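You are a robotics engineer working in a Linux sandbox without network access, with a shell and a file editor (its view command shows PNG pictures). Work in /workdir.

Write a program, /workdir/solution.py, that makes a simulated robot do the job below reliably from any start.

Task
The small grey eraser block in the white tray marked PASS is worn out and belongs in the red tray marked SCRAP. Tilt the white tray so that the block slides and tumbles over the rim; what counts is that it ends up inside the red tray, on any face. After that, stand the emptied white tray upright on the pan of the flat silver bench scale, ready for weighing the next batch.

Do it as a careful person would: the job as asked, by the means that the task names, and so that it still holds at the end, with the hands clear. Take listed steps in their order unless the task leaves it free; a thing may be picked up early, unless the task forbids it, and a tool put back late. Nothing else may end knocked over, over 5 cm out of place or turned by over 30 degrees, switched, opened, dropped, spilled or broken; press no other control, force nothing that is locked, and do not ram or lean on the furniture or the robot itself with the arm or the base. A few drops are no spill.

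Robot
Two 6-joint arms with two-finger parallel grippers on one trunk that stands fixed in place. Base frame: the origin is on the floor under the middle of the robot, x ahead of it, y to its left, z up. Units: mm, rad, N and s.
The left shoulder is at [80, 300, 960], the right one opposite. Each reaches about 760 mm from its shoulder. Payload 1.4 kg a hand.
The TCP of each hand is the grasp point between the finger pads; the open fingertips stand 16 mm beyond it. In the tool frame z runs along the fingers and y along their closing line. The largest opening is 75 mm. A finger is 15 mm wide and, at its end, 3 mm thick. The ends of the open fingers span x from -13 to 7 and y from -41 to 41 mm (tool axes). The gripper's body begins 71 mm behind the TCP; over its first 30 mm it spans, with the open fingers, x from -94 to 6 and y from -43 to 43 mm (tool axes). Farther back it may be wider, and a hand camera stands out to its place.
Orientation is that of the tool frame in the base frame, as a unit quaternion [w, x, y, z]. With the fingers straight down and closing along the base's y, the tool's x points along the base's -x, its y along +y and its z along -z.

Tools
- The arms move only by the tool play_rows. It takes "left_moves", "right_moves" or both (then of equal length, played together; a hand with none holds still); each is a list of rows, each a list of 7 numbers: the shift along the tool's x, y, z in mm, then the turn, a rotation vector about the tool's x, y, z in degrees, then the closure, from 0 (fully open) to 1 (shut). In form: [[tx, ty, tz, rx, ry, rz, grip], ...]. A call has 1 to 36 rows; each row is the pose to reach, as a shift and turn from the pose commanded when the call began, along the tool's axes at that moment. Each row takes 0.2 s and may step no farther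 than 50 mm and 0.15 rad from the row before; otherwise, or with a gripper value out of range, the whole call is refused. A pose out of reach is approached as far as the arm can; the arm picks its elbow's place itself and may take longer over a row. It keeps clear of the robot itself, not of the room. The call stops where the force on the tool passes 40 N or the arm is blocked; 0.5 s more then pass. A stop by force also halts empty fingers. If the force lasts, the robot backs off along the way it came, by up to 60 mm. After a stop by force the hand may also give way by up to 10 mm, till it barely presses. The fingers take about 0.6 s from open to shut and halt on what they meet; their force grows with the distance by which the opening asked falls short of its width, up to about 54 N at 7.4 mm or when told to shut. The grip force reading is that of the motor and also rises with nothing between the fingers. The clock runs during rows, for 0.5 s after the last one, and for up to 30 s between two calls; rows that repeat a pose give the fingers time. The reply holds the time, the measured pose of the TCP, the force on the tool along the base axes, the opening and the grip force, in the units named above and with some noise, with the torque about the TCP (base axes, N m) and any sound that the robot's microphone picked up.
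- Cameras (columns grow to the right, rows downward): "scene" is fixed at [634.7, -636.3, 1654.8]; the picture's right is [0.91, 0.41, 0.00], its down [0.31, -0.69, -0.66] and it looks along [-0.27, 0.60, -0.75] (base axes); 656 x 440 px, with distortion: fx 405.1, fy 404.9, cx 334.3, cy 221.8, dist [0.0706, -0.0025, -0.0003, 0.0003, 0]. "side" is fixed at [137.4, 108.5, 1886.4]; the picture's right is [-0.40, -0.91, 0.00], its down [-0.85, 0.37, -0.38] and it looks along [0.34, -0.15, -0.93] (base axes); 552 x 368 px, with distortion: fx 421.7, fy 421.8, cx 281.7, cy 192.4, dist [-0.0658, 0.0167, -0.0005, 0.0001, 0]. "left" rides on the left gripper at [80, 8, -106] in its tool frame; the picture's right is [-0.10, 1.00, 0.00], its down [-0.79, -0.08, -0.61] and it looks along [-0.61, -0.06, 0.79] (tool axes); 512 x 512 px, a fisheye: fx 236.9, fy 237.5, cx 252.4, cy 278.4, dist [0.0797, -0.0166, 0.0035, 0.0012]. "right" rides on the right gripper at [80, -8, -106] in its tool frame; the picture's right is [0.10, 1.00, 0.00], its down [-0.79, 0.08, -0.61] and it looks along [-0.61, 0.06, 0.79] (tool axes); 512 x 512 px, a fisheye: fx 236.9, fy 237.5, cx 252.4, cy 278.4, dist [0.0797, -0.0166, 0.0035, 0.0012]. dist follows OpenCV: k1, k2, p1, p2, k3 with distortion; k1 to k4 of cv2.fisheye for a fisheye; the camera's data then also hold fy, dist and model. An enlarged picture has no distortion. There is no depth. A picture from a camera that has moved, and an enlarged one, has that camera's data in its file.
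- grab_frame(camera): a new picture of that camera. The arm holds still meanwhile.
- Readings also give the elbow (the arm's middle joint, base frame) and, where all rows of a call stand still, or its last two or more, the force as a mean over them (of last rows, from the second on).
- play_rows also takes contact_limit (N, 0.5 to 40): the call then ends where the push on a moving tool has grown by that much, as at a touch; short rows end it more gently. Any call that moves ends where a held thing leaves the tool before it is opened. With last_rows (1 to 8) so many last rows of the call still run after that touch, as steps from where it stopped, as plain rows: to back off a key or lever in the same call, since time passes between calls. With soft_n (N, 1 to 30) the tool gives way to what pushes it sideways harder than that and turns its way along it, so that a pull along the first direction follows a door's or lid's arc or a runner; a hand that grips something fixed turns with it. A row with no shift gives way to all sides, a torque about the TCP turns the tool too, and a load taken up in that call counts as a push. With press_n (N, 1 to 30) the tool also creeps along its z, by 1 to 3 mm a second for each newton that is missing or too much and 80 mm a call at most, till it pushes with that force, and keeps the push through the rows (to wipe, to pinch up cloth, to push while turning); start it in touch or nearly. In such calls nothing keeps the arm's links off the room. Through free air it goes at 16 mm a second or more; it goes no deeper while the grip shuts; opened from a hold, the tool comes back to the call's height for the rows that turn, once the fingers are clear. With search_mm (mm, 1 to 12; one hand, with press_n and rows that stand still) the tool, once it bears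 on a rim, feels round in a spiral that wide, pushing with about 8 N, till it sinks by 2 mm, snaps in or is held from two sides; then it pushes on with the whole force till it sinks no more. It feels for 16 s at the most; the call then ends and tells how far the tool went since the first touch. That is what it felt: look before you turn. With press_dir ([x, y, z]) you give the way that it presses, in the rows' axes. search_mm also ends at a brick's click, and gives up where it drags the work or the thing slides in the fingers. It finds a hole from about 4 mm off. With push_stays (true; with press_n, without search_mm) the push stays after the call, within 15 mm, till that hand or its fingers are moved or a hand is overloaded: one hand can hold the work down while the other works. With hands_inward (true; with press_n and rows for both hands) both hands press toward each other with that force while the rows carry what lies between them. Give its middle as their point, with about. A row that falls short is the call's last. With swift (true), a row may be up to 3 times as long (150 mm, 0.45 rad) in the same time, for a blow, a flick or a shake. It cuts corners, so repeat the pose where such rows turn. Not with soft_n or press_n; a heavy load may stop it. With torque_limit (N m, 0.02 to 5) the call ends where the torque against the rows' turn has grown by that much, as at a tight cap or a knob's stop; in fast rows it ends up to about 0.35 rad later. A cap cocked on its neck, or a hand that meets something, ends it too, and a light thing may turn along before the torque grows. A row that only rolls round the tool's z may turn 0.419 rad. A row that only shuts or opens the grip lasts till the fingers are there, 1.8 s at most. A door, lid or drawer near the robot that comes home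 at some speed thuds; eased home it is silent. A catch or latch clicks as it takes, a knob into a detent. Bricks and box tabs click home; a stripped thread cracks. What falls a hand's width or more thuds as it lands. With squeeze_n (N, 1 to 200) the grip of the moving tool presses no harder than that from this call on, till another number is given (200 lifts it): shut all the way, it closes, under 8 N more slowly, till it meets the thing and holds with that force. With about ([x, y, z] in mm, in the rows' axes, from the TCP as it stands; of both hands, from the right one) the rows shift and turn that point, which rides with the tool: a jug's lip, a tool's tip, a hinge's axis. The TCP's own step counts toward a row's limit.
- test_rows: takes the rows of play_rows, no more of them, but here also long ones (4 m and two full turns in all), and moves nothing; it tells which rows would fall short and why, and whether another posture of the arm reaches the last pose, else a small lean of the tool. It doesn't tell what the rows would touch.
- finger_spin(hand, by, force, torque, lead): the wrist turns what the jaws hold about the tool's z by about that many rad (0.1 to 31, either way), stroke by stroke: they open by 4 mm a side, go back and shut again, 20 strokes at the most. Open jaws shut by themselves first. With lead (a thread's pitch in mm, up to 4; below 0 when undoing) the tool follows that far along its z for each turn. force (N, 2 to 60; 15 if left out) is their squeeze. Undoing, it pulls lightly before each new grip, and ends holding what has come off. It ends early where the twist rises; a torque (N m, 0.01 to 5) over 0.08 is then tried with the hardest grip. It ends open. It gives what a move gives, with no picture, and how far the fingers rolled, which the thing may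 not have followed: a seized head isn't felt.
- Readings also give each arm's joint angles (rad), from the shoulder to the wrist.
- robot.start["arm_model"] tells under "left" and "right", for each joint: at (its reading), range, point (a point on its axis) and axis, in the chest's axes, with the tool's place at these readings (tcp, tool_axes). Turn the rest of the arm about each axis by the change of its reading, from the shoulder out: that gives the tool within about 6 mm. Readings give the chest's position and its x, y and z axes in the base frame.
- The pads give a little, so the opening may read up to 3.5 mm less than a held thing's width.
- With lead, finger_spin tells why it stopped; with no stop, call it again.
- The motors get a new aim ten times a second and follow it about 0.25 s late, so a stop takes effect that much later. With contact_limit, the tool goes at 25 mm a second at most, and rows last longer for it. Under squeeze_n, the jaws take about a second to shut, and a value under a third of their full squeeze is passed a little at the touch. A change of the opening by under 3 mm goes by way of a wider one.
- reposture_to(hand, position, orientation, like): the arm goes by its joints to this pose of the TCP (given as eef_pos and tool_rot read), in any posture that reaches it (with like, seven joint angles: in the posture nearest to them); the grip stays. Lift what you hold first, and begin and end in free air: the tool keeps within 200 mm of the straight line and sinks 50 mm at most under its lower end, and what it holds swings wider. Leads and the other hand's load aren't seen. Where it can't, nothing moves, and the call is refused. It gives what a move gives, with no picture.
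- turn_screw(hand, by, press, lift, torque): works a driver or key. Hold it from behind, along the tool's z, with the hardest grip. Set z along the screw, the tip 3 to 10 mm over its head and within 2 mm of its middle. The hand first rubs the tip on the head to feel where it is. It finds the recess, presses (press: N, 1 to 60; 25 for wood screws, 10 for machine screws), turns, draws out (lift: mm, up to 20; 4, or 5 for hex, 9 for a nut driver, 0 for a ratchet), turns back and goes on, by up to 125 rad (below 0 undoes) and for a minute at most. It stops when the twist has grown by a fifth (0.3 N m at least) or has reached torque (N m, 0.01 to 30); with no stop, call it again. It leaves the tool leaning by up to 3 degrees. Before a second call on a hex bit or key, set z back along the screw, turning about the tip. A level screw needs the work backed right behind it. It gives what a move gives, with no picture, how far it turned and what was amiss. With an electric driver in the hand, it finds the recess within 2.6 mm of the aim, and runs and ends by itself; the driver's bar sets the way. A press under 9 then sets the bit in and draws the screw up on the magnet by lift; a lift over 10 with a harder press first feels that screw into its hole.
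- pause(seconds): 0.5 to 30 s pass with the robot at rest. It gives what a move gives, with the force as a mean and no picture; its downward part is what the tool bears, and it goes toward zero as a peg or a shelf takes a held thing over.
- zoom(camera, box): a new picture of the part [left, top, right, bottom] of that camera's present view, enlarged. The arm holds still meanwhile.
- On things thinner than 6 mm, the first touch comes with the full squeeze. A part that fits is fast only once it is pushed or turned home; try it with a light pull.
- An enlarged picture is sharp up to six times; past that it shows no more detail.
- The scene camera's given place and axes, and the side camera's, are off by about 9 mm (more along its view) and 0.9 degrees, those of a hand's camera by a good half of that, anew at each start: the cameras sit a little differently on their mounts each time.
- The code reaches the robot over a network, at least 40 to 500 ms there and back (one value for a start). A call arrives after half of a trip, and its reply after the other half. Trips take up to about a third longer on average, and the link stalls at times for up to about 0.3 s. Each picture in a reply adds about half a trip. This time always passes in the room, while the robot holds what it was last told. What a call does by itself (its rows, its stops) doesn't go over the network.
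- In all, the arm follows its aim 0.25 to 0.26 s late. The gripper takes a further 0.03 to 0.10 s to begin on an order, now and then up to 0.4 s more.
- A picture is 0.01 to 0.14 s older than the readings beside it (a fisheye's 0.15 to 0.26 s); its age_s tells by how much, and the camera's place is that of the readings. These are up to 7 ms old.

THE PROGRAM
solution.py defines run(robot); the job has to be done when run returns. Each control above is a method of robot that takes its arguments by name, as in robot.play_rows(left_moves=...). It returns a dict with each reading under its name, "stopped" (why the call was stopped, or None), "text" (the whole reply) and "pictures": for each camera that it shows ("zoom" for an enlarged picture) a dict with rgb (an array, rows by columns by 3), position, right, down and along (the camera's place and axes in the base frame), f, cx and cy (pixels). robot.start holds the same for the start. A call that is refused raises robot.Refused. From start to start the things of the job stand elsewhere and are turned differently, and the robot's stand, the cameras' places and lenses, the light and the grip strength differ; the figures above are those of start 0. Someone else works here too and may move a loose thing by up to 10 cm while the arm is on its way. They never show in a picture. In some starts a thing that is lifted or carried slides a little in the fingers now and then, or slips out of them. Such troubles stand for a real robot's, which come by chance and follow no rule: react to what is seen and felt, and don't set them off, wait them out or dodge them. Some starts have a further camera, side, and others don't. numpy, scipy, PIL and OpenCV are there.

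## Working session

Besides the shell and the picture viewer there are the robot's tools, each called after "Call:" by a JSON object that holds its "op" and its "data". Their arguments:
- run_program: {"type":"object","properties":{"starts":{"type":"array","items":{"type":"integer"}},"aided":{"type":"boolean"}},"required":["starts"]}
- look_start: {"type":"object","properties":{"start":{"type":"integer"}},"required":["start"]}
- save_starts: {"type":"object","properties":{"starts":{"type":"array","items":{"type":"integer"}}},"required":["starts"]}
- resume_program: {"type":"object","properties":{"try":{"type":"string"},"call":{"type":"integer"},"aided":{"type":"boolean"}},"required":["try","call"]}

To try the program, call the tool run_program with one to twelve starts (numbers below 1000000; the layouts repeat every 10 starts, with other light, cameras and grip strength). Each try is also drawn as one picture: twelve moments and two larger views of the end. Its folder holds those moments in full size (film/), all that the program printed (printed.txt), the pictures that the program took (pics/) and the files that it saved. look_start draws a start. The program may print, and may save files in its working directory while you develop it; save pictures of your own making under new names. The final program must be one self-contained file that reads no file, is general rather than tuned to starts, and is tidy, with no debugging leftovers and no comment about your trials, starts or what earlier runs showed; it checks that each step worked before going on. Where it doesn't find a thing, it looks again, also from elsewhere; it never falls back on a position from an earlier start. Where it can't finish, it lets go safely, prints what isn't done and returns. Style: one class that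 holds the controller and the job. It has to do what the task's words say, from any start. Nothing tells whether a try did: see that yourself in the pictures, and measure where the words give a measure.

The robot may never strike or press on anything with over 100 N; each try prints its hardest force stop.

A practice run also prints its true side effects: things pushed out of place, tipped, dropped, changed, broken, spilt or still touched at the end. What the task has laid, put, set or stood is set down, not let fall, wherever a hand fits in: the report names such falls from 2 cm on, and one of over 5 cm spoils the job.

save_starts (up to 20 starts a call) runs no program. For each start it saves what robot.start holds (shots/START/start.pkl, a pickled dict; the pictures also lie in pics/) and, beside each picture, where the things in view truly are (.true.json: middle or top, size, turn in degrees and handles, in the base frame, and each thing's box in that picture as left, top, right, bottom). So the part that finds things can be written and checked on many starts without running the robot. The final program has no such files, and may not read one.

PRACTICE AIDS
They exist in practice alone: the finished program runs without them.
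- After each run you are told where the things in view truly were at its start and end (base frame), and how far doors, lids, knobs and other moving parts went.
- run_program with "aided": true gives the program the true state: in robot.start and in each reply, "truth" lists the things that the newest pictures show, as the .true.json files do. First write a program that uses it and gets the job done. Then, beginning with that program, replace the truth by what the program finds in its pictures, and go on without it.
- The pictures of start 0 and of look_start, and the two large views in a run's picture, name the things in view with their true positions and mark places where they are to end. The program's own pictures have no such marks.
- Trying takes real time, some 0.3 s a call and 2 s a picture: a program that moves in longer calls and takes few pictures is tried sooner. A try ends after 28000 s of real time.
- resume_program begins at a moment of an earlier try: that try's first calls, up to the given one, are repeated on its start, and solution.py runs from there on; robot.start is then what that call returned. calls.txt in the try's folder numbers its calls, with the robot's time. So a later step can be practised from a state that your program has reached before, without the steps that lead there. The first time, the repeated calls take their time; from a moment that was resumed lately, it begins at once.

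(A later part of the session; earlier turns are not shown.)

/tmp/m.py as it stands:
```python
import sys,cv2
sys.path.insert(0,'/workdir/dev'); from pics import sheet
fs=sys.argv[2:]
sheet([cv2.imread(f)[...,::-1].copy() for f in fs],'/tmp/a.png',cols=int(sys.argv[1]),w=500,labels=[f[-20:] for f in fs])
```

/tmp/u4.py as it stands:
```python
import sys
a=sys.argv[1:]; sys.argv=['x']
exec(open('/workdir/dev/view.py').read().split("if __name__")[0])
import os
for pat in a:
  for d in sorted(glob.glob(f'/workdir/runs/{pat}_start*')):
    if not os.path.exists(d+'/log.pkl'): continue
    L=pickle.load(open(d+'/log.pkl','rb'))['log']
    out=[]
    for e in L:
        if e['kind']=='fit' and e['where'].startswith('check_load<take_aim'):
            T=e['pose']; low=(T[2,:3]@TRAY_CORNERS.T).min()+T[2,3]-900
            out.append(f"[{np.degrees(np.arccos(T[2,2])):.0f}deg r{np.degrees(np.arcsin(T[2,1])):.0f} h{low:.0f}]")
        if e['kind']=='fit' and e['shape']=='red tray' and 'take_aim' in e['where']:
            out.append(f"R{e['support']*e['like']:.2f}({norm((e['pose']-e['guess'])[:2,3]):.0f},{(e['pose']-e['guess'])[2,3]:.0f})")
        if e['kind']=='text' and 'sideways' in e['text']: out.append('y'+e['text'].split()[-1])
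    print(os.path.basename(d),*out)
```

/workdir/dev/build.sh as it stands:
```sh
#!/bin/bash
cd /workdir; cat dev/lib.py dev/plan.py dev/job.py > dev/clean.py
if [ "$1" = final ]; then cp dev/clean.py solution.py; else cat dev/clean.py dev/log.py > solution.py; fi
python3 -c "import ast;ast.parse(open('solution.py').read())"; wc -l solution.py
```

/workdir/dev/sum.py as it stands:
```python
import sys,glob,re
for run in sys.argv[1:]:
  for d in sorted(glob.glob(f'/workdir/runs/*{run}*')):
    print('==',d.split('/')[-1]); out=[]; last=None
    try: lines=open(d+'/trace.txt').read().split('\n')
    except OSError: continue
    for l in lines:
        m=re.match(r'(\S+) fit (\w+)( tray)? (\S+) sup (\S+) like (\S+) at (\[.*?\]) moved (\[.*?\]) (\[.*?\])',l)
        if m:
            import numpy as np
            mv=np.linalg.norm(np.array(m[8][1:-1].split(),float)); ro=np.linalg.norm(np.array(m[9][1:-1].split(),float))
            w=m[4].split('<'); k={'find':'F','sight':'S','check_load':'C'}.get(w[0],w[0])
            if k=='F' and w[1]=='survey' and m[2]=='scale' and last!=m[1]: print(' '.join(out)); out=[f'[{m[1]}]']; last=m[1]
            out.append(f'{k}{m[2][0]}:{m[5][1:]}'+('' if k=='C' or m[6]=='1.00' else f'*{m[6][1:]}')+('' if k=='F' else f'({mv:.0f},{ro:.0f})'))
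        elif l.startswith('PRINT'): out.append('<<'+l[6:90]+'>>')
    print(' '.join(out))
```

Call:
{"op": "run_program", "data": {"starts": [122,123,126,128,129,130,132,133,134,135,137,144]}}

```text
start 122: the program ran to its end; ended at 220 s after 99 calls; force stops 0; side effects: none; picture: runs/023_start122/film.png
truly, at the start (base frame, mm): deck eraser block middle [500.0, 0.0, 921.0], turned -90.0 degrees; parts tray middle [602.0, -306.0, 917.0], turned -96.0 degrees; parts tray middle [500.0, 0.0, 917.0], turned -90.0 degrees; bench scale pan top [508.0, 230.0, 918.0], turned -90.0 degrees; bench scale tare button middle [404.0, 175.0, 919.0], slid to -0.0 (shut 0.0, open 2.0); bench scale middle [490.0, 230.0, 909.0], turned -90.0 degrees; suction cup middle [660.0, -160.0, 920.0], turned 10.0 degrees; torn suction cup middle [700.0, -230.0, 920.0], turned 10.0 degrees; dust roller middle [710.0, 399.0, 912.0], turned -90.0 degrees; main switch middle [347.0, 699.0, 800.0], turned to 90.0 degrees (shut 0.0, open 90.0)
truly, at the end (base frame, mm): deck eraser block middle [629.0, -302.0, 926.0], turned 100.0 degrees; parts tray middle [605.0, -306.0, 917.0], turned -97.0 degrees; parts tray middle [511.0, 226.0, 935.0], turned -90.0 degrees; bench scale pan top [508.0, 230.0, 918.0], turned -90.0 degrees; bench scale tare button middle [404.0, 175.0, 919.0], slid to -0.0 (shut 0.0, open 2.0); bench scale middle [490.0, 230.0, 909.0], turned -90.0 degrees
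truly, parts that move: bench scale tare button slides from 0 (shut) to 2 (open) mm: -0 at the start, -0 to -0 on the way, -0 at the end; main switch turns from 0 (shut) to 90 (open) degrees: 90 at the start, 90 to 90 on the way, 90 at the end; exposure timer turns from 0 (shut) to 180 (open) degrees: 0 at the start, 0 to 0 on the way, 0 at the end; exposure box start button slides from 0 (shut) to 4 (open) mm: -0 at the start, -0 to -0 on the way, -0 at the end; exposure box lid turns from 0 (shut) to 100 (open) degrees: -0 at the start, -0 to -0 on the way, -0 at the end; dust roller drum turns from 0 (shut) to 360 (open) degrees: -0 at the start, -0 to -0 on the way, -0 at the end; number pad ok key slides from 0 (shut) to 2 (open) mm: -0 at the start, -0 to -0 on the way, -0 at the end; number pad clear key slides from 0 (shut) to 2 (open) mm: -0 at the start, -0 to -0 on the way, -0 at the end
Trouble: the white tray was moved.
Trouble: the tray has left the fingers.
Done.

start 123: the program ran to its end; ended at 161 s after 87 calls; force stops 0; side effects: none; picture: runs/023_start123/film.png
truly, at the start (base frame, mm): deck eraser block middle [500.0, 0.0, 921.0], turned -90.0 degrees; parts tray middle [486.0, -238.0, 917.0], turned 121.0 degrees; parts tray middle [500.0, 0.0, 917.0], turned -90.0 degrees; bench scale pan top [508.0, 230.0, 918.0], turned -90.0 degrees; bench scale tare button middle [404.0, 175.0, 919.0], slid to -0.0 (shut 0.0, open 2.0); bench scale middle [490.0, 230.0, 909.0], turned -90.0 degrees; suction cup middle [660.0, -160.0, 920.0], turned 10.0 degrees; torn suction cup middle [700.0, -230.0, 920.0], turned 10.0 degrees; dust roller middle [710.0, 399.0, 912.0], turned -90.0 degrees; main switch middle [347.0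, 699.0, 800.0], turned to 90.0 degrees (shut 0.0, open 90.0); test coupon middle [680.0, -40.0, 901.0], turned -104.0 degrees
truly, at the end (base frame, mm): deck eraser block middle [486.0, -242.0, 921.0], turned 113.0 degrees; parts tray middle [488.0, -238.0, 917.0], turned 120.0 degrees; parts tray middle [514.0, 229.0, 935.0], turned -91.0 degrees; bench scale pan top [508.0, 230.0, 918.0], turned -90.0 degrees; bench scale tare button middle [404.0, 175.0, 919.0], slid to -0.0 (shut 0.0, open 2.0); bench scale middle [490.0, 230.0, 909.0], turned -90.0 degrees
truly, parts that move: bench scale tare button slides from 0 (shut) to 2 (open) mm: -0 at the start, -0 to -0 on the way, -0 at the end; main switch turns from 0 (shut) to 90 (open) degrees: 90 at the start, 90 to 90 on the way, 90 at the end; exposure timer turns from 0 (shut) to 180 (open) degrees: 0 at the start, 0 to 0 on the way, 0 at the end; dust roller drum turns from 0 (shut) to 360 (open) degrees: -0 at the start, -0 to -0 on the way, -0 at the end; number pad ok key slides from 0 (shut) to 2 (open) mm: -0 at the start, -0 to -0 on the way, -0 at the end; number pad clear key slides from 0 (shut) to 2 (open) mm: -0 at the start, -0 to -0 on the way, -0 at the end
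Trouble: stopped in row 15 (right hand): the held thing left the tool; the commanded pose is now the measured one.
Done.

start 126: the program ran to its end; ended at 127 s after 71 calls; force stops 0; side effects: none; picture: runs/023_start126/film.png
truly, at the start (base frame, mm): deck eraser block middle [500.0, -100.0, 921.0], turned -90.0 degrees; parts tray middle [439.0, -288.0, 917.0], turned -37.0 degrees; parts tray middle [500.0, -100.0, 917.0], turned -90.0 degrees; bench scale pan top [508.0, 130.0, 918.0], turned -90.0 degrees; bench scale tare button middle [404.0, 75.0, 919.0], slid to -0.0 (shut 0.0, open 2.0); bench scale middle [490.0, 130.0, 909.0], turned -90.0 degrees; main switch middle [347.0, 599.0, 800.0], turned to 90.0 degrees (shut 0.0, open 90.0); dust roller middle [710.0, 299.0, 912.0], turned -90.0 degrees
truly, at the end (base frame, mm): deck eraser block middle [440.0, -300.0, 921.0], turned 137.0 degrees; parts tray middle [437.0, -288.0, 917.0], turned -37.0 degrees; parts tray middle [502.0, 128.0, 935.0], turned -90.0 degrees; bench scale pan top [508.0, 130.0, 918.0], turned -90.0 degrees; bench scale tare button middle [404.0, 75.0, 919.0], slid to -0.0 (shut 0.0, open 2.0); bench scale middle [490.0, 130.0, 909.0], turned -90.0 degrees; suction cup middle [660.0, -260.0, 920.0], turned 10.0 degrees
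truly, parts that move: bench scale tare button slides from 0 (shut) to 2 (open) mm: -0 at the start, -0 to -0 on the way, -0 at the end; main switch turns from 0 (shut) to 90 (open) degrees: 90 at the start, 90 to 90 on the way, 90 at the end; dust roller drum turns from 0 (shut) to 360 (open) degrees: -0 at the start, -0 to -0 on the way, -0 at the end; number pad ok key slides from 0 (shut) to 2 (open) mm: -0 at the start, -0 to -0 on the way, -0 at the end
Done.

start 128: the program ran to its end; ended at 134 s after 72 calls; force stops 0; side effects: none; picture: runs/023_start128/film.png
truly, at the start (base frame, mm): deck eraser block middle [500.0, 0.0, 921.0], turned -90.0 degrees; parts tray middle [562.0, -283.0, 917.0], turned 81.0 degrees; parts tray middle [500.0, 0.0, 917.0], turned -90.0 degrees; bench scale pan top [508.0, 230.0, 918.0], turned -90.0 degrees; bench scale tare button middle [404.0, 175.0, 919.0], slid to -0.0 (shut 0.0, open 2.0); bench scale middle [490.0, 230.0, 909.0], turned -90.0 degrees; suction cup middle [660.0, -160.0, 920.0], turned 10.0 degrees; torn suction cup middle [700.0, -230.0, 920.0], turned 10.0 degrees; dust roller middle [710.0, 399.0, 912.0], turned -90.0 degrees; main switch middle [347.0, 699.0, 800.0], turned to 90.0 degrees (shut 0.0, open 90.0)
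truly, at the end (base frame, mm): deck eraser block middle [562.0, -287.0, 921.0], turned 109.0 degrees; parts tray middle [562.0, -282.0, 917.0], turned 81.0 degrees; parts tray middle [522.0, 231.0, 935.0], turned -90.0 degrees; bench scale pan top [508.0, 230.0, 918.0], turned -90.0 degrees; bench scale tare button middle [404.0, 175.0, 919.0], slid to -0.0 (shut 0.0, open 2.0); bench scale middle [490.0, 230.0, 909.0], turned -90.0 degrees
truly, parts that move: bench scale tare button slides from 0 (shut) to 2 (open) mm: -0 at the start, -0 to -0 on the way, -0 at the end; main switch turns from 0 (shut) to 90 (open) degrees: 90 at the start, 90 to 90 on the way, 90 at the end; exposure timer turns from 0 (shut) to 180 (open) degrees: 0 at the start, 0 to 0 on the way, 0 at the end; exposure box start button slides from 0 (shut) to 4 (open) mm: -0 at the start, -0 to -0 on the way, -0 at the end; dust roller drum turns from 0 (shut) to 360 (open) degrees: -0 at the start, -0 to -0 on the way, -0 at the end; number pad ok key slides from 0 (shut) to 2 (open) mm: -0 at the start, -0 to -0 on the way, -0 at the end; number pad clear key slides from 0 (shut) to 2 (open) mm: -0 at the start, -0 to -0 on the way, -0 at the end
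Done.

start 129: the program ran to its end; ended at 165 s after 70 calls; force stops 0; side effects: none; picture: runs/023_start129/film.png
truly, at the start (base frame, mm): deck eraser block middle [450.0, 0.0, 921.0], turned -90.0 degrees; parts tray middle [379.0, -252.0, 917.0], turned 25.0 degrees; parts tray middle [450.0, 0.0, 917.0], turned -90.0 degrees; bench scale pan top [458.0, 230.0, 918.0], turned -90.0 degrees; bench scale tare button middle [354.0, 175.0, 919.0], slid to -0.0 (shut 0.0, open 2.0); bench scale middle [440.0, 230.0, 909.0], turned -90.0 degrees; dust roller middle [660.0, 399.0, 912.0], turned -90.0 degrees; test coupon middle [660.0, 100.0, 901.0], turned -82.0 degrees
truly, at the end (base frame, mm): deck eraser block middle [380.0, -254.0, 921.0], turned 128.0 degrees; parts tray middle [379.0, -252.0, 917.0], turned 25.0 degrees; parts tray middle [462.0, 228.0, 935.0], turned -89.0 degrees; bench scale pan top [458.0, 230.0, 918.0], turned -90.0 degrees; bench scale tare button middle [354.0, 175.0, 919.0], slid to -0.0 (shut 0.0, open 2.0); bench scale middle [440.0, 230.0, 909.0], turned -90.0 degrees; dust roller middle [660.0, 399.0, 912.0], turned -90.0 degrees; suction cup middle [610.0, -160.0, 920.0], turned 10.0 degrees; torn suction cup middle [650.0, -230.0, 920.0], turned 10.0 degrees
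truly, parts that move: bench scale tare button slides from 0 (shut) to 2 (open) mm: -0 at the start, -0 to -0 on the way, -0 at the end; dust roller drum turns from 0 (shut) to 360 (open) degrees: -0 at the start, -0 to -0 on the way, -0 at the end; number pad ok key slides from 0 (shut) to 2 (open) mm: -0 at the start, -0 to -0 on the way, -0 at the end
Done.

start 130: the program ran to its end; ended at 128 s after 71 calls; force stops 0; side effects: none; picture: runs/023_start130/film.png
truly, at the start (base frame, mm): deck eraser block middle [500.0, 50.0, 921.0], turned -90.0 degrees; parts tray middle [542.0, -292.0, 917.0], turned -110.0 degrees; parts tray middle [500.0, 50.0, 917.0], turned -90.0 degrees; bench scale pan top [508.0, 280.0, 918.0], turned -90.0 degrees; bench scale tare button middle [404.0, 225.0, 919.0], slid to -0.0 (shut 0.0, open 2.0); bench scale middle [490.0, 280.0, 909.0], turned -90.0 degrees; suction cup middle [660.0, -110.0, 920.0], turned 10.0 degrees; torn suction cup middle [700.0, -180.0, 920.0], turned 10.0 degrees; dust roller middle [710.0, 449.0, 912.0], turned -90.0 degrees; test coupon middle [710.0, 150.0, 901.0], turned -82.0 degrees
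truly, at the end (base frame, mm): deck eraser block middle [541.0, -301.0, 921.0], turned 131.0 degrees; parts tray middle [542.0, -292.0, 917.0], turned -110.0 degrees; parts tray middle [511.0, 279.0, 935.0], turned -91.0 degrees; bench scale pan top [508.0, 280.0, 918.0], turned -90.0 degrees; bench scale tare button middle [404.0, 225.0, 919.0], slid to -0.0 (shut 0.0, open 2.0); bench scale middle [490.0, 280.0, 909.0], turned -90.0 degrees
truly, parts that move: bench scale tare button slides from 0 (shut) to 2 (open) mm: -0 at the start, -0 to -0 on the way, -0 at the end; exposure timer turns from 0 (shut) to 180 (open) degrees: 0 at the start, 0 to 0 on the way, 0 at the end; exposure box start button slides from 0 (shut) to 4 (open) mm: -0 at the start, -0 to -0 on the way, -0 at the end; dust roller drum turns from 0 (shut) to 360 (open) degrees: -0 at the start, -0 to -0 on the way, -0 at the end; number pad ok key slides from 0 (shut) to 2 (open) mm: -0 at the start, -0 to -0 on the way, -0 at the end; number pad three key slides from 0 (shut) to 2 (open) mm: -0 at the start, -0 to -0 on the way, -0 at the end; number pad clear key slides from 0 (shut) to 2 (open) mm: -0 at the start, -0 to -0 on the way, -0 at the end
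Done.

start 132: the program ran to its end; ended at 146 s after 70 calls; force stops 0; side effects: none; picture: runs/023_start132/film.png
truly, at the start (base frame, mm): deck eraser block middle [500.0, 0.0, 921.0], turned -90.0 degrees; parts tray middle [602.0, -306.0, 917.0], turned -96.0 degrees; parts tray middle [500.0, 0.0, 917.0], turned -90.0 degrees; bench scale pan top [508.0, 230.0, 918.0], turned -90.0 degrees; bench scale tare button middle [404.0, 175.0, 919.0], slid to -0.0 (shut 0.0, open 2.0); bench scale middle [490.0, 230.0, 909.0], turned -90.0 degrees; suction cup middle [660.0, -160.0, 920.0], turned 10.0 degrees; torn suction cup middle [700.0, -230.0, 920.0], turned 10.0 degrees; dust roller middle [710.0, 399.0, 912.0], turned -90.0 degrees; main switch middle [347.0, 699.0, 800.0], turned to 90.0 degrees (shut 0.0, open 90.0)
truly, at the end (base frame, mm): deck eraser block middle [606.0, -313.0, 921.0], turned 113.0 degrees; parts tray middle [601.0, -307.0, 917.0], turned -96.0 degrees; parts tray middle [509.0, 227.0, 935.0], turned -90.0 degrees; bench scale pan top [508.0, 230.0, 918.0], turned -90.0 degrees; bench scale tare button middle [404.0, 175.0, 919.0], slid to -0.0 (shut 0.0, open 2.0); bench scale middle [490.0, 230.0, 909.0], turned -90.0 degrees
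truly, parts that move: bench scale tare button slides from 0 (shut) to 2 (open) mm: -0 at the start, -0 to -0 on the way, -0 at the end; main switch turns from 0 (shut) to 90 (open) degrees: 90 at the start, 90 to 90 on the way, 90 at the end; exposure timer turns from 0 (shut) to 180 (open) degrees: 0 at the start, 0 to 0 on the way, 0 at the end; exposure box start button slides from 0 (shut) to 4 (open) mm: -0 at the start, -0 to -0 on the way, -0 at the end; exposure box lid turns from 0 (shut) to 100 (open) degrees: -0 at the start, -0 to -0 on the way, -0 at the end; dust roller drum turns from 0 (shut) to 360 (open) degrees: -0 at the start, -0 to -0 on the way, -0 at the end; number pad ok key slides from 0 (shut) to 2 (open) mm: -0 at the start, -0 to -0 on the way, -0 at the end; number pad clear key slides from 0 (shut) to 2 (open) mm: -0 at the start, -0 to -0 on the way, -0 at the end
Done.

start 133: the program ran to its end; ended at 128 s after 70 calls; force stops 0; side effects: none; picture: runs/023_start133/film.png
truly, at the start (base frame, mm): deck eraser block middle [500.0, 0.0, 921.0], turned -90.0 degrees; parts tray middle [486.0, -238.0, 917.0], turned 121.0 degrees; parts tray middle [500.0, 0.0, 917.0], turned -90.0 degrees; bench scale pan top [508.0, 230.0, 918.0], turned -90.0 degrees; bench scale tare button middle [404.0, 175.0, 919.0], slid to -0.0 (shut 0.0, open 2.0); bench scale middle [490.0, 230.0, 909.0], turned -90.0 degrees; suction cup middle [660.0, -160.0, 920.0], turned 10.0 degrees; torn suction cup middle [700.0, -230.0, 920.0], turned 10.0 degrees; dust roller middle [710.0, 399.0, 912.0], turned -90.0 degrees; main switch middle [347.0, 699.0, 800.0], turned to 90.0 degrees (shut 0.0, open 90.0); test coupon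 middle [710.0, 100.0, 901.0], turned -82.0 degrees
truly, at the end (base frame, mm): deck eraser block middle [485.0, -245.0, 921.0], turned 121.0 degrees; parts tray middle [485.0, -237.0, 917.0], turned 121.0 degrees; parts tray middle [514.0, 228.0, 935.0], turned -90.0 degrees; bench scale pan top [508.0, 230.0, 918.0], turned -90.0 degrees; bench scale tare button middle [404.0, 175.0, 919.0], slid to -0.0 (shut 0.0, open 2.0); bench scale middle [490.0, 230.0, 909.0], turned -90.0 degrees
truly, parts that move: bench scale tare button slides from 0 (shut) to 2 (open) mm: -0 at the start, -0 to -0 on the way, -0 at the end; main switch turns from 0 (shut) to 90 (open) degrees: 90 at the start, 90 to 90 on the way, 90 at the end; dust roller drum turns from 0 (shut) to 360 (open) degrees: -0 at the start, -0 to -0 on the way, -0 at the end; number pad ok key slides from 0 (shut) to 2 (open) mm: -0 at the start, -0 to -0 on the way, -0 at the end; number pad clear key slides from 0 (shut) to 2 (open) mm: -0 at the start, -0 to -0 on the way, -0 at the end
Done.

start 134: the program ran to its end; ended at 177 s after 98 calls; force stops 0; side effects: none; picture: runs/023_start134/film.png
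truly, at the start (base frame, mm): deck eraser block middle [600.0, 50.0, 921.0], turned -90.0 degrees; parts tray middle [540.0, -259.0, 917.0], turned 83.0 degrees; parts tray middle [600.0, 50.0, 917.0], turned -90.0 degrees; bench scale pan top [608.0, 280.0, 918.0], turned -90.0 degrees; bench scale tare button middle [504.0, 225.0, 919.0], slid to -0.0 (shut 0.0, open 2.0); bench scale middle [590.0, 280.0, 909.0], turned -90.0 degrees; dust roller middle [810.0, 449.0, 912.0], turned -90.0 degrees; test coupon middle [810.0, 150.0, 901.0], turned -82.0 degrees
truly, at the end (base frame, mm): deck eraser block middle [540.0, -255.0, 921.0], turned 108.0 degrees; parts tray middle [540.0, -259.0, 917.0], turned 83.0 degrees; parts tray middle [603.0, 279.0, 935.0], turned -90.0 degrees; bench scale pan top [608.0, 280.0, 918.0], turned -90.0 degrees; bench scale tare button middle [504.0, 225.0, 919.0], slid to -0.0 (shut 0.0, open 2.0); bench scale middle [590.0, 280.0, 909.0], turned -90.0 degrees
truly, parts that move: bench scale tare button slides from 0 (shut) to 2 (open) mm: -0 at the start, -0 to -0 on the way, -0 at the end; dust roller drum turns from 0 (shut) to 360 (open) degrees: -0 at the start, -0 to -0 on the way, -0 at the end; number pad ok key slides from 0 (shut) to 2 (open) mm: -0 at the start, -0 to -0 on the way, -0 at the end; main switch turns from 0 (shut) to 90 (open) degrees: 90 at the start, 90 to 90 on the way, 90 at the end
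Done.

start 135: the program ran to its end; ended at 195 s after 86 calls; force stops 0; side effects: none; picture: runs/023_start135/film.png
truly, at the start (base frame, mm): deck eraser block middle [500.0, -100.0, 921.0], turned -90.0 degrees; parts tray middle [484.0, -443.0, 917.0], turned 68.0 degrees; parts tray middle [500.0, -100.0, 917.0], turned -90.0 degrees; bench scale pan top [508.0, 130.0, 918.0], turned -90.0 degrees; bench scale tare button middle [404.0, 75.0, 919.0], slid to -0.0 (shut 0.0, open 2.0); bench scale middle [490.0, 130.0, 909.0], turned -90.0 degrees; main switch middle [347.0, 599.0, 800.0], turned to 90.0 degrees (shut 0.0, open 90.0); suction cup middle [660.0, -260.0, 920.0], turned 10.0 degrees; dust roller middle [710.0, 299.0, 912.0], turned -90.0 degrees; torn suction cup middle [700.0, -330.0, 920.0], turned 10.0 degrees; test coupon middle [680.0, -140.0, 901.0], turned -104.0 degrees; suction cup middle [750.0, -270.0, 920.0], turned 10.0 degrees
truly, at the end (base frame, mm): deck eraser block middle [474.0, -461.0, 921.0], turned 108.0 degrees; parts tray middle [484.0, -442.0, 917.0], turned 68.0 degrees; parts tray middle [502.0, 130.0, 935.0], turned -90.0 degrees; bench scale pan top [508.0, 130.0, 918.0], turned -90.0 degrees; bench scale tare button middle [404.0, 75.0, 919.0], slid to -0.0 (shut 0.0, open 2.0); bench scale middle [490.0, 130.0, 909.0], turned -90.0 degrees; main switch middle [347.0, 599.0, 800.0], turned to 90.0 degrees (shut 0.0, open 90.0); suction cup middle [660.0, -260.0, 920.0], turned 10.0 degrees
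truly, parts that move: bench scale tare button slides from 0 (shut) to 2 (open) mm: -0 at the start, -0 to -0 on the way, -0 at the end; main switch turns from 0 (shut) to 90 (open) degrees: 90 at the start, 90 to 90 on the way, 90 at the end; dust roller drum turns from 0 (shut) to 360 (open) degrees: -0 at the start, -0 to -0 on the way, -0 at the end; number pad ok key slides from 0 (shut) to 2 (open) mm: -0 at the start, -0 to -0 on the way, -0 at the end
Trouble: stopped in row 13 (right hand): the held thing left the tool; the commanded pose is now the measured one.
Done.

start 137: the program ran to its end; ended at 143 s after 74 calls; force stops 0; side effects: none; picture: runs/023_start137/film.png
truly, at the start (base frame, mm): deck eraser block middle [500.0, -50.0, 921.0], turned -90.0 degrees; parts tray middle [497.0, -381.0, 917.0], turned 126.0 degrees; parts tray middle [500.0, -50.0, 917.0], turned -90.0 degrees; bench scale pan top [508.0, 180.0, 918.0], turned -90.0 degrees; bench scale tare button middle [404.0, 125.0, 919.0], slid to -0.0 (shut 0.0, open 2.0); bench scale middle [490.0, 180.0, 909.0], turned -90.0 degrees; main switch middle [347.0, 649.0, 800.0], turned to 90.0 degrees (shut 0.0, open 90.0); suction cup middle [660.0, -210.0, 920.0], turned 10.0 degrees; torn suction cup middle [700.0, -280.0, 920.0], turned 10.0 degrees; dust roller middle [710.0, 349.0, 912.0], turned -90.0 degrees; test coupon middle [680.0, -90.0, 901.0], turned -104.0 degrees; suction cup middle [750.0, -220.0, 920.0], turned 10.0 degrees
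truly, at the end (base frame, mm): deck eraser block middle [489.0, -349.0, 932.0], turned -110.0 degrees; parts tray middle [497.0, -381.0, 917.0], turned 126.0 degrees; parts tray middle [499.0, 179.0, 935.0], turned -89.0 degrees; bench scale pan top [508.0, 180.0, 918.0], turned -90.0 degrees; bench scale tare button middle [404.0, 125.0, 919.0], slid to -0.0 (shut 0.0, open 2.0); bench scale middle [490.0, 180.0, 909.0], turned -90.0 degrees; main switch middle [347.0, 649.0, 800.0], turned to 90.0 degrees (shut 0.0, open 90.0); suction cup middle [660.0, -210.0, 920.0], turned 10.0 degrees
truly, parts that move: bench scale tare button slides from 0 (shut) to 2 (open) mm: -0 at the start, -0 to -0 on the way, -0 at the end; main switch turns from 0 (shut) to 90 (open) degrees: 90 at the start, 90 to 90 on the way, 90 at the end; exposure timer turns from 0 (shut) to 180 (open) degrees: 0 at the start, 0 to 0 on the way, 0 at the end; dust roller drum turns from 0 (shut) to 360 (open) degrees: -0 at the start, -0 to -0 on the way, -0 at the end; number pad ok key slides from 0 (shut) to 2 (open) mm: -0 at the start, -0 to -0 on the way, -0 at the end
Done.

start 144: the program ran to its end; ended at 227 s after 110 calls; force stops 0; side effects: none; picture: runs/023_start144/film.png
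truly, at the start (base frame, mm): deck eraser block middle [600.0, 50.0, 921.0], turned -90.0 degrees; parts tray middle [540.0, -259.0, 917.0], turned 83.0 degrees; parts tray middle [600.0, 50.0, 917.0], turned -90.0 degrees; bench scale pan top [608.0, 280.0, 918.0], turned -90.0 degrees; bench scale tare button middle [504.0, 225.0, 919.0], slid to -0.0 (shut 0.0, open 2.0); bench scale middle [590.0, 280.0, 909.0], turned -90.0 degrees; dust roller middle [810.0, 449.0, 912.0], turned -90.0 degrees; test coupon middle [810.0, 150.0, 901.0], turned -82.0 degrees
truly, at the end (base frame, mm): deck eraser block middle [543.0, -269.0, 921.0], turned 108.0 degrees; parts tray middle [541.0, -259.0, 917.0], turned 83.0 degrees; parts tray middle [600.0, 284.0, 935.0], turned -90.0 degrees; bench scale pan top [608.0, 280.0, 918.0], turned -90.0 degrees; bench scale tare button middle [504.0, 225.0, 919.0], slid to -0.0 (shut 0.0, open 2.0); bench scale middle [590.0, 280.0, 909.0], turned -90.0 degrees
truly, parts that move: bench scale tare button slides from 0 (shut) to 2 (open) mm: -0 at the start, -0 to -0 on the way, -0 at the end; dust roller drum turns from 0 (shut) to 360 (open) degrees: -0 at the start, -0 to -0 on the way, -0 at the end; number pad ok key slides from 0 (shut) to 2 (open) mm: -0 at the start, -0 to -0 on the way, -0 at the end
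Trouble: the white tray was moved.
Done.
```

View /workdir/runs/023_start137/film.png

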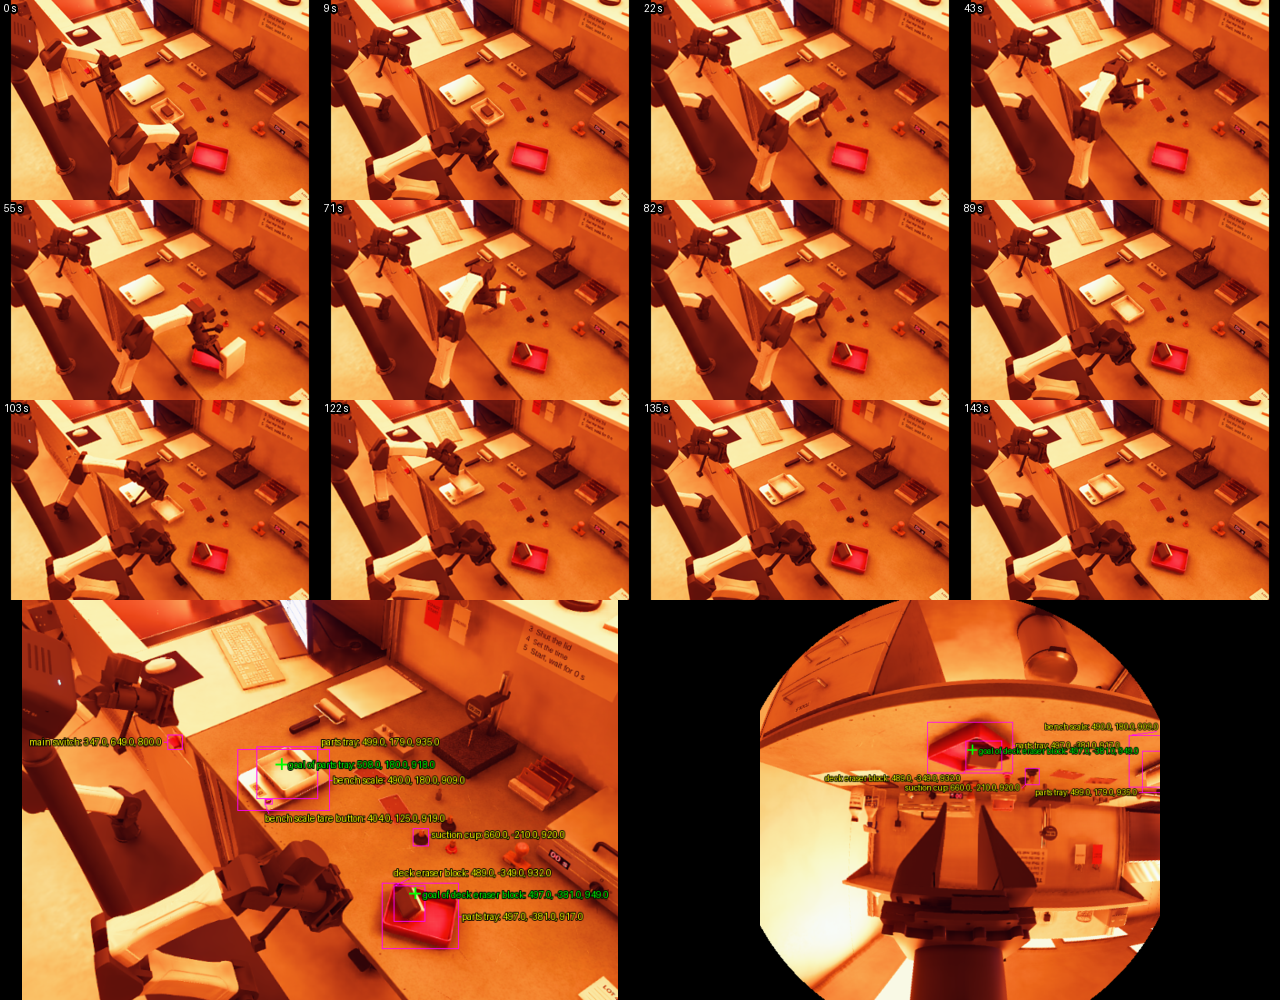

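```bash
cd /workdir && ls runs/023_start137/pics runs/023_start122/pics | tr '\n' ' '; cat runs/023_start137/calls.txt | cut -c1-120 | sed -n 15,50p
```

```text
runs/023_start122/pics: 000_left.json 000_left.png 000_right.json 000_right.png 000_scene.json 000_scene.png 000_side.json 000_side.png 006_scene.json 006_scene.png 007_zoom.json 007_zoom.png 008_zoom.json 008_zoom.png 010_zoom.json 010_zoom.png 013_right.json 013_right.png 017_right.json 017_right.png 024_right.json 024_right.png 027_right.json 027_right.png 030_right.json 030_right.png 032_right.json 032_right.png 044_right.json 044_right.png 053_scene.json 053_scene.png 054_zoom.json 054_zoom.png 055_zoom.json 055_zoom.png 057_zoom.json 057_zoom.png 060_left.json 060_left.png 064_left.json 064_left.png 068_scene.json 068_scene.png 069_zoom.json 069_zoom.png 070_zoom.json 070_zoom.png 071_zoom.json 071_zoom.png 074_left.json 074_left.png 077_left.json 077_left.png 083_left.json 083_left.png 088_scene.json 088_scene.png 089_zoom.json 089_zoom.png 090_zoom.json 090_zoom.png 091_zoom.json 091_zoom.png 094_left.json 094_left.png 099_left.json 099_left.png 106_left.json 106_left.png 110_left.json 110_left.png 111_zoom.json 111_zoom.png 114_left.json 114_left.png 122_scene.json 122_scene.png 123_zoom.json 123_zoom.png 124_zoom.json 124_zoom.png 125_zoom.json 125_zoom.png  runs/023_start137/pics: 000_left.json 000_left.png 000_right.json 000_right.png 000_scene.json 000_scene.png 000_side.json 000_side.png 006_scene.json 006_scene.png 007_zoom.json 007_zoom.png 008_zoom.json 008_zoom.png 009_zoom.json 009_zoom.png 013_right.json 013_right.png 018_right.json 018_right.png 024_right.json 024_right.png 027_right.json 027_right.png 030_right.json 030_right.png 031_zoom.json 031_zoom.png 033_right.json 033_right.png 034_zoom.json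 034_zoom.png 045_right.json 045_right.png 054_scene.json 054_scene.png 055_zoom.json 055_zoom.png 056_zoom.json 056_zoom.png 057_zoom.json 057_zoom.png 059_zoom.json 059_zoom.png 060_zoom.json 060_zoom.png 063_left.json 063_left.png 068_left.json 068_left.png 073_left.json 073_left.png 078_left.json 078_left.png 079_zoom.json 079_zoom.png 081_left.json 081_left.png 090_scene.json 090_scene.png 091_zoom.json 091_zoom.png 092_zoom.json 092_zoom.png 093_zoom.json 093_zoom.png 15 33.0 s play_rows
16 33.9 s play_rows
17 35.3 s play_rows
18 36.8 s play_rows
19 36.9 s grab_frame
20 43.1 s play_rows
21 43.3 s grab_frame
22 50.3 s play_rows
23 50.5 s grab_frame
24 50.8 s zoom
25 53.2 s play_rows
26 53.3 s grab_frame
27 53.8 s zoom
28 55.4 s play_rows
29 61.0 s play_rows
30 63.2 s play_rows
31 71.2 s play_rows
32 75.6 s play_rows
33 76.7 s play_rows
34 76.8 s grab_frame
35 77.9 s play_rows
36 79.2 s play_rows
37 80.2 s play_rows
38 82.1 s play_rows
39 83.5 s play_rows
40 88.4 s play_rows
41 88.5 s grab_frame
42 91.1 s zoom
43 93.5 s zoom
44 93.9 s zoom
45 96.8 s zoom
46 97.4 s zoom
47 102.8 s play_rows
48 103.0 s grab_frame
49 107.6 s play_rows
50 108.5 s play_rows
```

```bash
cd /workdir && python3 /tmp/m.py 4 runs/023_start137/pics/{027_right,030_right,033_right,034_zoom,092_zoom,093_zoom}.png runs/023_start137/film/$(ls runs/023_start137/film | sed -n 5p) runs/023_start122/pics/{027_right,030_right,032_right,124_zoom,125_zoom}.png; ls runs/023_start137/film
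```

```text
00_0s.png
01_9s.png
02_22s.png
03_43s.png
04_55s.png
05_71s.png
06_82s.png
07_89s.png
08_103s.png
09_122s.png
10_135s.png
11_143s.png
```

View /tmp/a.png

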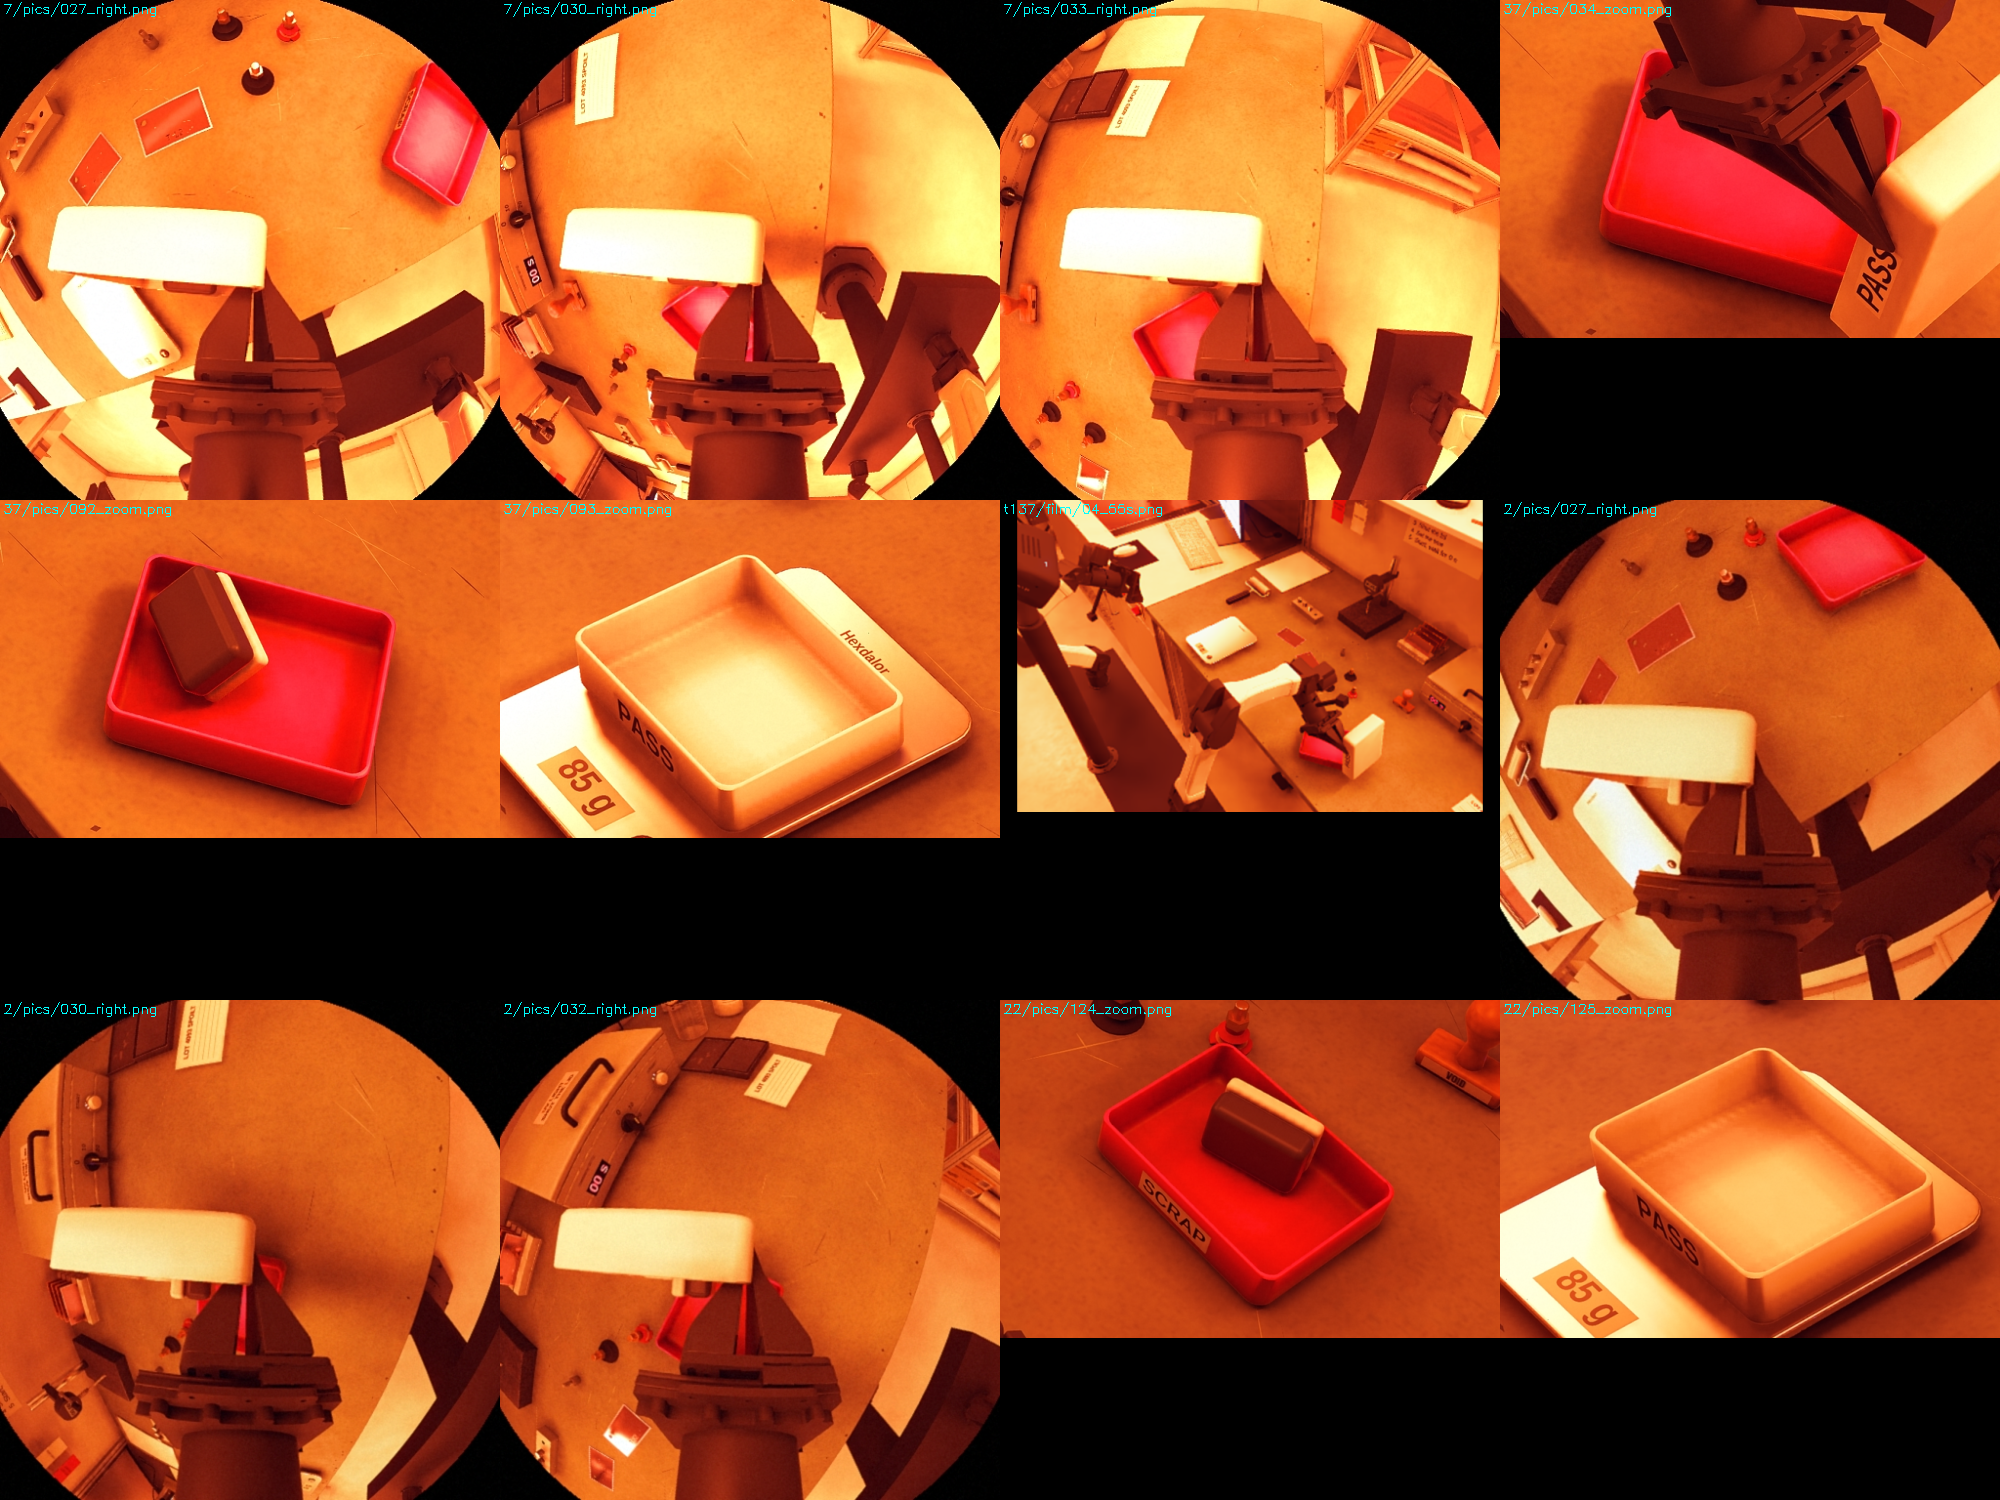

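```bash
cd /workdir && dev/build.sh
```

```text
1109 solution.py
```

Call:
{"op": "run_program", "data": {"starts": [137]}}

```text
start 137: the program ran to its end; ended at 271 s after 146 calls; force stops 0; side effects: none; picture: runs/024_start137/film.png
truly, at the start (base frame, mm): deck eraser block middle [500.0, -50.0, 921.0], turned -90.0 degrees; parts tray middle [497.0, -381.0, 917.0], turned 126.0 degrees; parts tray middle [500.0, -50.0, 917.0], turned -90.0 degrees; bench scale pan top [508.0, 180.0, 918.0], turned -90.0 degrees; bench scale tare button middle [404.0, 125.0, 919.0], slid to -0.0 (shut 0.0, open 2.0); bench scale middle [490.0, 180.0, 909.0], turned -90.0 degrees; main switch middle [347.0, 649.0, 800.0], turned to 90.0 degrees (shut 0.0, open 90.0); suction cup middle [660.0, -210.0, 920.0], turned 10.0 degrees; torn suction cup middle [700.0, -280.0, 920.0], turned 10.0 degrees; dust roller middle [710.0, 349.0, 912.0], turned -90.0 degrees; test coupon middle [680.0, -90.0, 901.0], turned -104.0 degrees; suction cup middle [750.0, -220.0, 920.0], turned 10.0 degrees
truly, at the end (base frame, mm): deck eraser block middle [499.0, -392.0, 921.0], turned 99.0 degrees; parts tray middle [497.0, -381.0, 917.0], turned 126.0 degrees; parts tray middle [503.0, 178.0, 935.0], turned -90.0 degrees; bench scale pan top [508.0, 180.0, 918.0], turned -90.0 degrees; bench scale tare button middle [404.0, 125.0, 919.0], slid to -0.0 (shut 0.0, open 2.0); bench scale middle [490.0, 180.0, 909.0], turned -90.0 degrees; main switch middle [347.0, 649.0, 800.0], turned to 90.0 degrees (shut 0.0, open 90.0); suction cup middle [660.0, -210.0, 920.0], turned 10.0 degrees
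truly, parts that move: bench scale tare button slides from 0 (shut) to 2 (open) mm: -0 at the start, -0 to -0 on the way, -0 at the end; main switch turns from 0 (shut) to 90 (open) degrees: 90 at the start, 90 to 90 on the way, 90 at the end; exposure timer turns from 0 (shut) to 180 (open) degrees: 0 at the start, 0 to 0 on the way, 0 at the end; gauge lever turns from 0 (shut) to 70 (open) degrees: -0 at the start, -0 to -0 on the way, -0 at the end; dust roller drum turns from 0 (shut) to 360 (open) degrees: -0 at the start, -0 to -0 on the way, -0 at the end; number pad ok key slides from 0 (shut) to 2 (open) mm: -0 at the start, -0 to -0 on the way, -0 at the end
76.4 Trouble: stopped in row 19 (right hand): the held thing left the tool; the comma
124.0 Trouble: the right hand did not arrive.
210.4 Trouble: the tray has left the fingers.
262.3 Done.
```

```bash
cd /workdir && python3 dev/sum.py 024_start137 | cut -c1-400; grep -E "fit (red|white)|sideways|settled" runs/024_start137/trace.txt | awk '$1<80' | cut -c1-210; OMP_NUM_THREADS=1 python3 /tmp/u4.py 024; OMP_NUM_THREADS=1 python3 dev/view.py 024_start137 'take_aim' 0 80
```

```text
== 024_start137

[9.3] Fs:.95 Fr:.83 Fw:.85 Sw:.41(65,5) Sw:.53(3,1) Cw:.56(3,1) Cw:.52(2,1) Sr:.59(52,2) Cw:.54(4,1) Sr:.00(0,0) has_movedr:.67(0,0) Cw:.54(1,1) Sr:.57(31,4) Cw:.54(0,0) Sr:.86(17,3) <<Trouble: stopped in row 19 (right hand): the held thing left the tool; the commanded>>
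[83.1] Fs:.85 Fr:.78 Fw:.17*.00 Fw:.82 Sw:.42(61,4) Sw:.57(4,0) Cw:.51(6,2) Cw:.51(2,1) Ss:.79(29,3) has_moveds:.84*.45(0,0) Cw:.48(7,0) <<Trouble: the right hand did not arrive.>>
[139.4] Fs:.86 Fr:.82 Fw:.81 Sw:.71(26,3) Sw:.62(2,0) Cw:.67(3,1) Cw:.66(1,0)
[183.8] Fs:.84 Fr:.82 Fw:.84 Sw:.56(19,2) Sw:.58(3,1) Cw:.57(3,1) <<Trouble: the tray has left the fingers.>>
[218.1] Fs:.83 Fr:.83 Fw:.84 Sw:.56(9,2) Sw:.58(1,1) Cw:.54(2,0) Cw:.58(6,0) Ss:.56*.45(6,1) has_moveds:.74(0,0) Cw:.59(1,0)
[262.3] Fs:.73 Fr:.83 Fw:.65 <<Done.>>
2.0 settled park<survey miss [-0.9 -0.  -4. ]
6.7 settled park<survey miss [-0.6  0.1 -4.1]
9.3 fit red tray find<survey sup 0.83 like 1.00 at [ 491.1 -410.8  888.1] moved [-0.9 -1.2  2.6] [-0.4 -0.1 -0.7]
9.3 fit white tray find<survey sup 0.85 like 1.00 at [500.4 -81.5 884.1] moved [  7.3   7.9 -14.9] [0.8 1.2 0.4]
22.4 fit white tray sight<sight<pick<pour<take_step sup 0.41 like 1.00 at [481.2 -27.8 899.6] moved [ 7.  64.4  3.4] [-0.2 -4.4  1.6] narrow 0.26
29.2 settled pick<pour<take_step miss [-0.5 -0.8 -4.7]
29.2 fit white tray sight<sight<pick<pour<take_step sup 0.53 like 1.00 at [480.  -31.1 900.6] moved [-0.4 -2.6  1.7] [ 0.5  0.7 -0.8] narrow 0.53
33.9 settled pick<pour<take_step miss [-0.3 -0.9  1.4]
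36.6 settled pick<pour<take_step miss [-4.4 -2.2 -9.7]
36.6 fit white tray check_load<pick<pour<take_step sup 0.56 like 0.87 at [473.9 -36.2 918.6] moved [-1.  -2.4 -0.3] [-0.8 -0.3 -0.3]
43.0 fit white tray check_load<take_aim<pour<take_step sup 0.52 like 0.00 at [ 504.8  -71.7 1034.1] moved [-0.3 -1.5  0.2] [-0.6 -0.6 -0.3]
43.0 sideways 15.0
43.0 fit red tray sight<sight<sight_goal<take_aim<pour<take_step sup 0.59 like 1.00 at [ 455.8 -425.2  883.3] moved [-25.4  12.2 -43.5] [ 1.6  1.4 -0.8] narrow 0.47
48.9 fit white tray check_load<take_aim<close_in<pour<take_step sup 0.54 like 0.36 at [ 444.2 -532.8 1038.6] moved [-0.5  1.5 -3.3] [-0.1  0.7  0. ]
48.9 sideways 15.0
48.9 fit red tray sight<sight<sight_goal<take_aim<close_in<pour sup 0.00 like 1.00 at [ 455.8 -425.2  883.3] moved [0. 0. 0.] [-0. -0. -0.] narrow 0.00
48.9 fit red tray has_moved<sight_goal<take_aim<close_in<pour<take_step sup 0.67 like 1.00 at [ 491.  -410.8  888.1] moved [-0.   0.1  0. ] [-0.  -0.  -0.1]
51.9 fit white tray check_load<take_aim<close_in<pour<take_step sup 0.54 like 0.00 at [ 465.3 -500.4 1049.8] moved [-0.8 -0.6  1. ] [-0.9 -0.3  0.2]
51.9 sideways 14.0
51.9 fit red tray sight<sight<sight_goal<take_aim<close_in<pour sup 0.57 like 1.00 at [ 460.5 -403.1  889.5] moved [ 7.9 30.2 -2.5] [ 2.9 -0.5  2. ] narrow 0.08
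55.0 fit white tray check_load<take_aim<close_in<pour<take_step sup 0.54 like 0.00 at [ 463.3 -478.  1052.1] moved [ 0.  -0.2 -0.1] [ 0.  -0.  -0.2]
55.0 sideways 14.0
55.0 fit red tray sight<sight<sight_goal<take_aim<close_in<pour sup 0.86 like 1.00 at [ 474.8 -396.9  893.5] moved [15.3  7.   1.9] [ 0.8 -2.1  1.4] narrow 0.86
57.0 settled pour<take_step miss [-0.1  0.1 -1.1]
024_start137 [62deg r-10 h59] y15.0 R0.59(28,-44) [62deg r-6 h67] y15.0 R0.00(0,0) R0.67(0,0) [91deg r0 h74] y14.0 R0.57(31,-3) [90deg r-3 h74] y14.0 R0.86(17,2)
```

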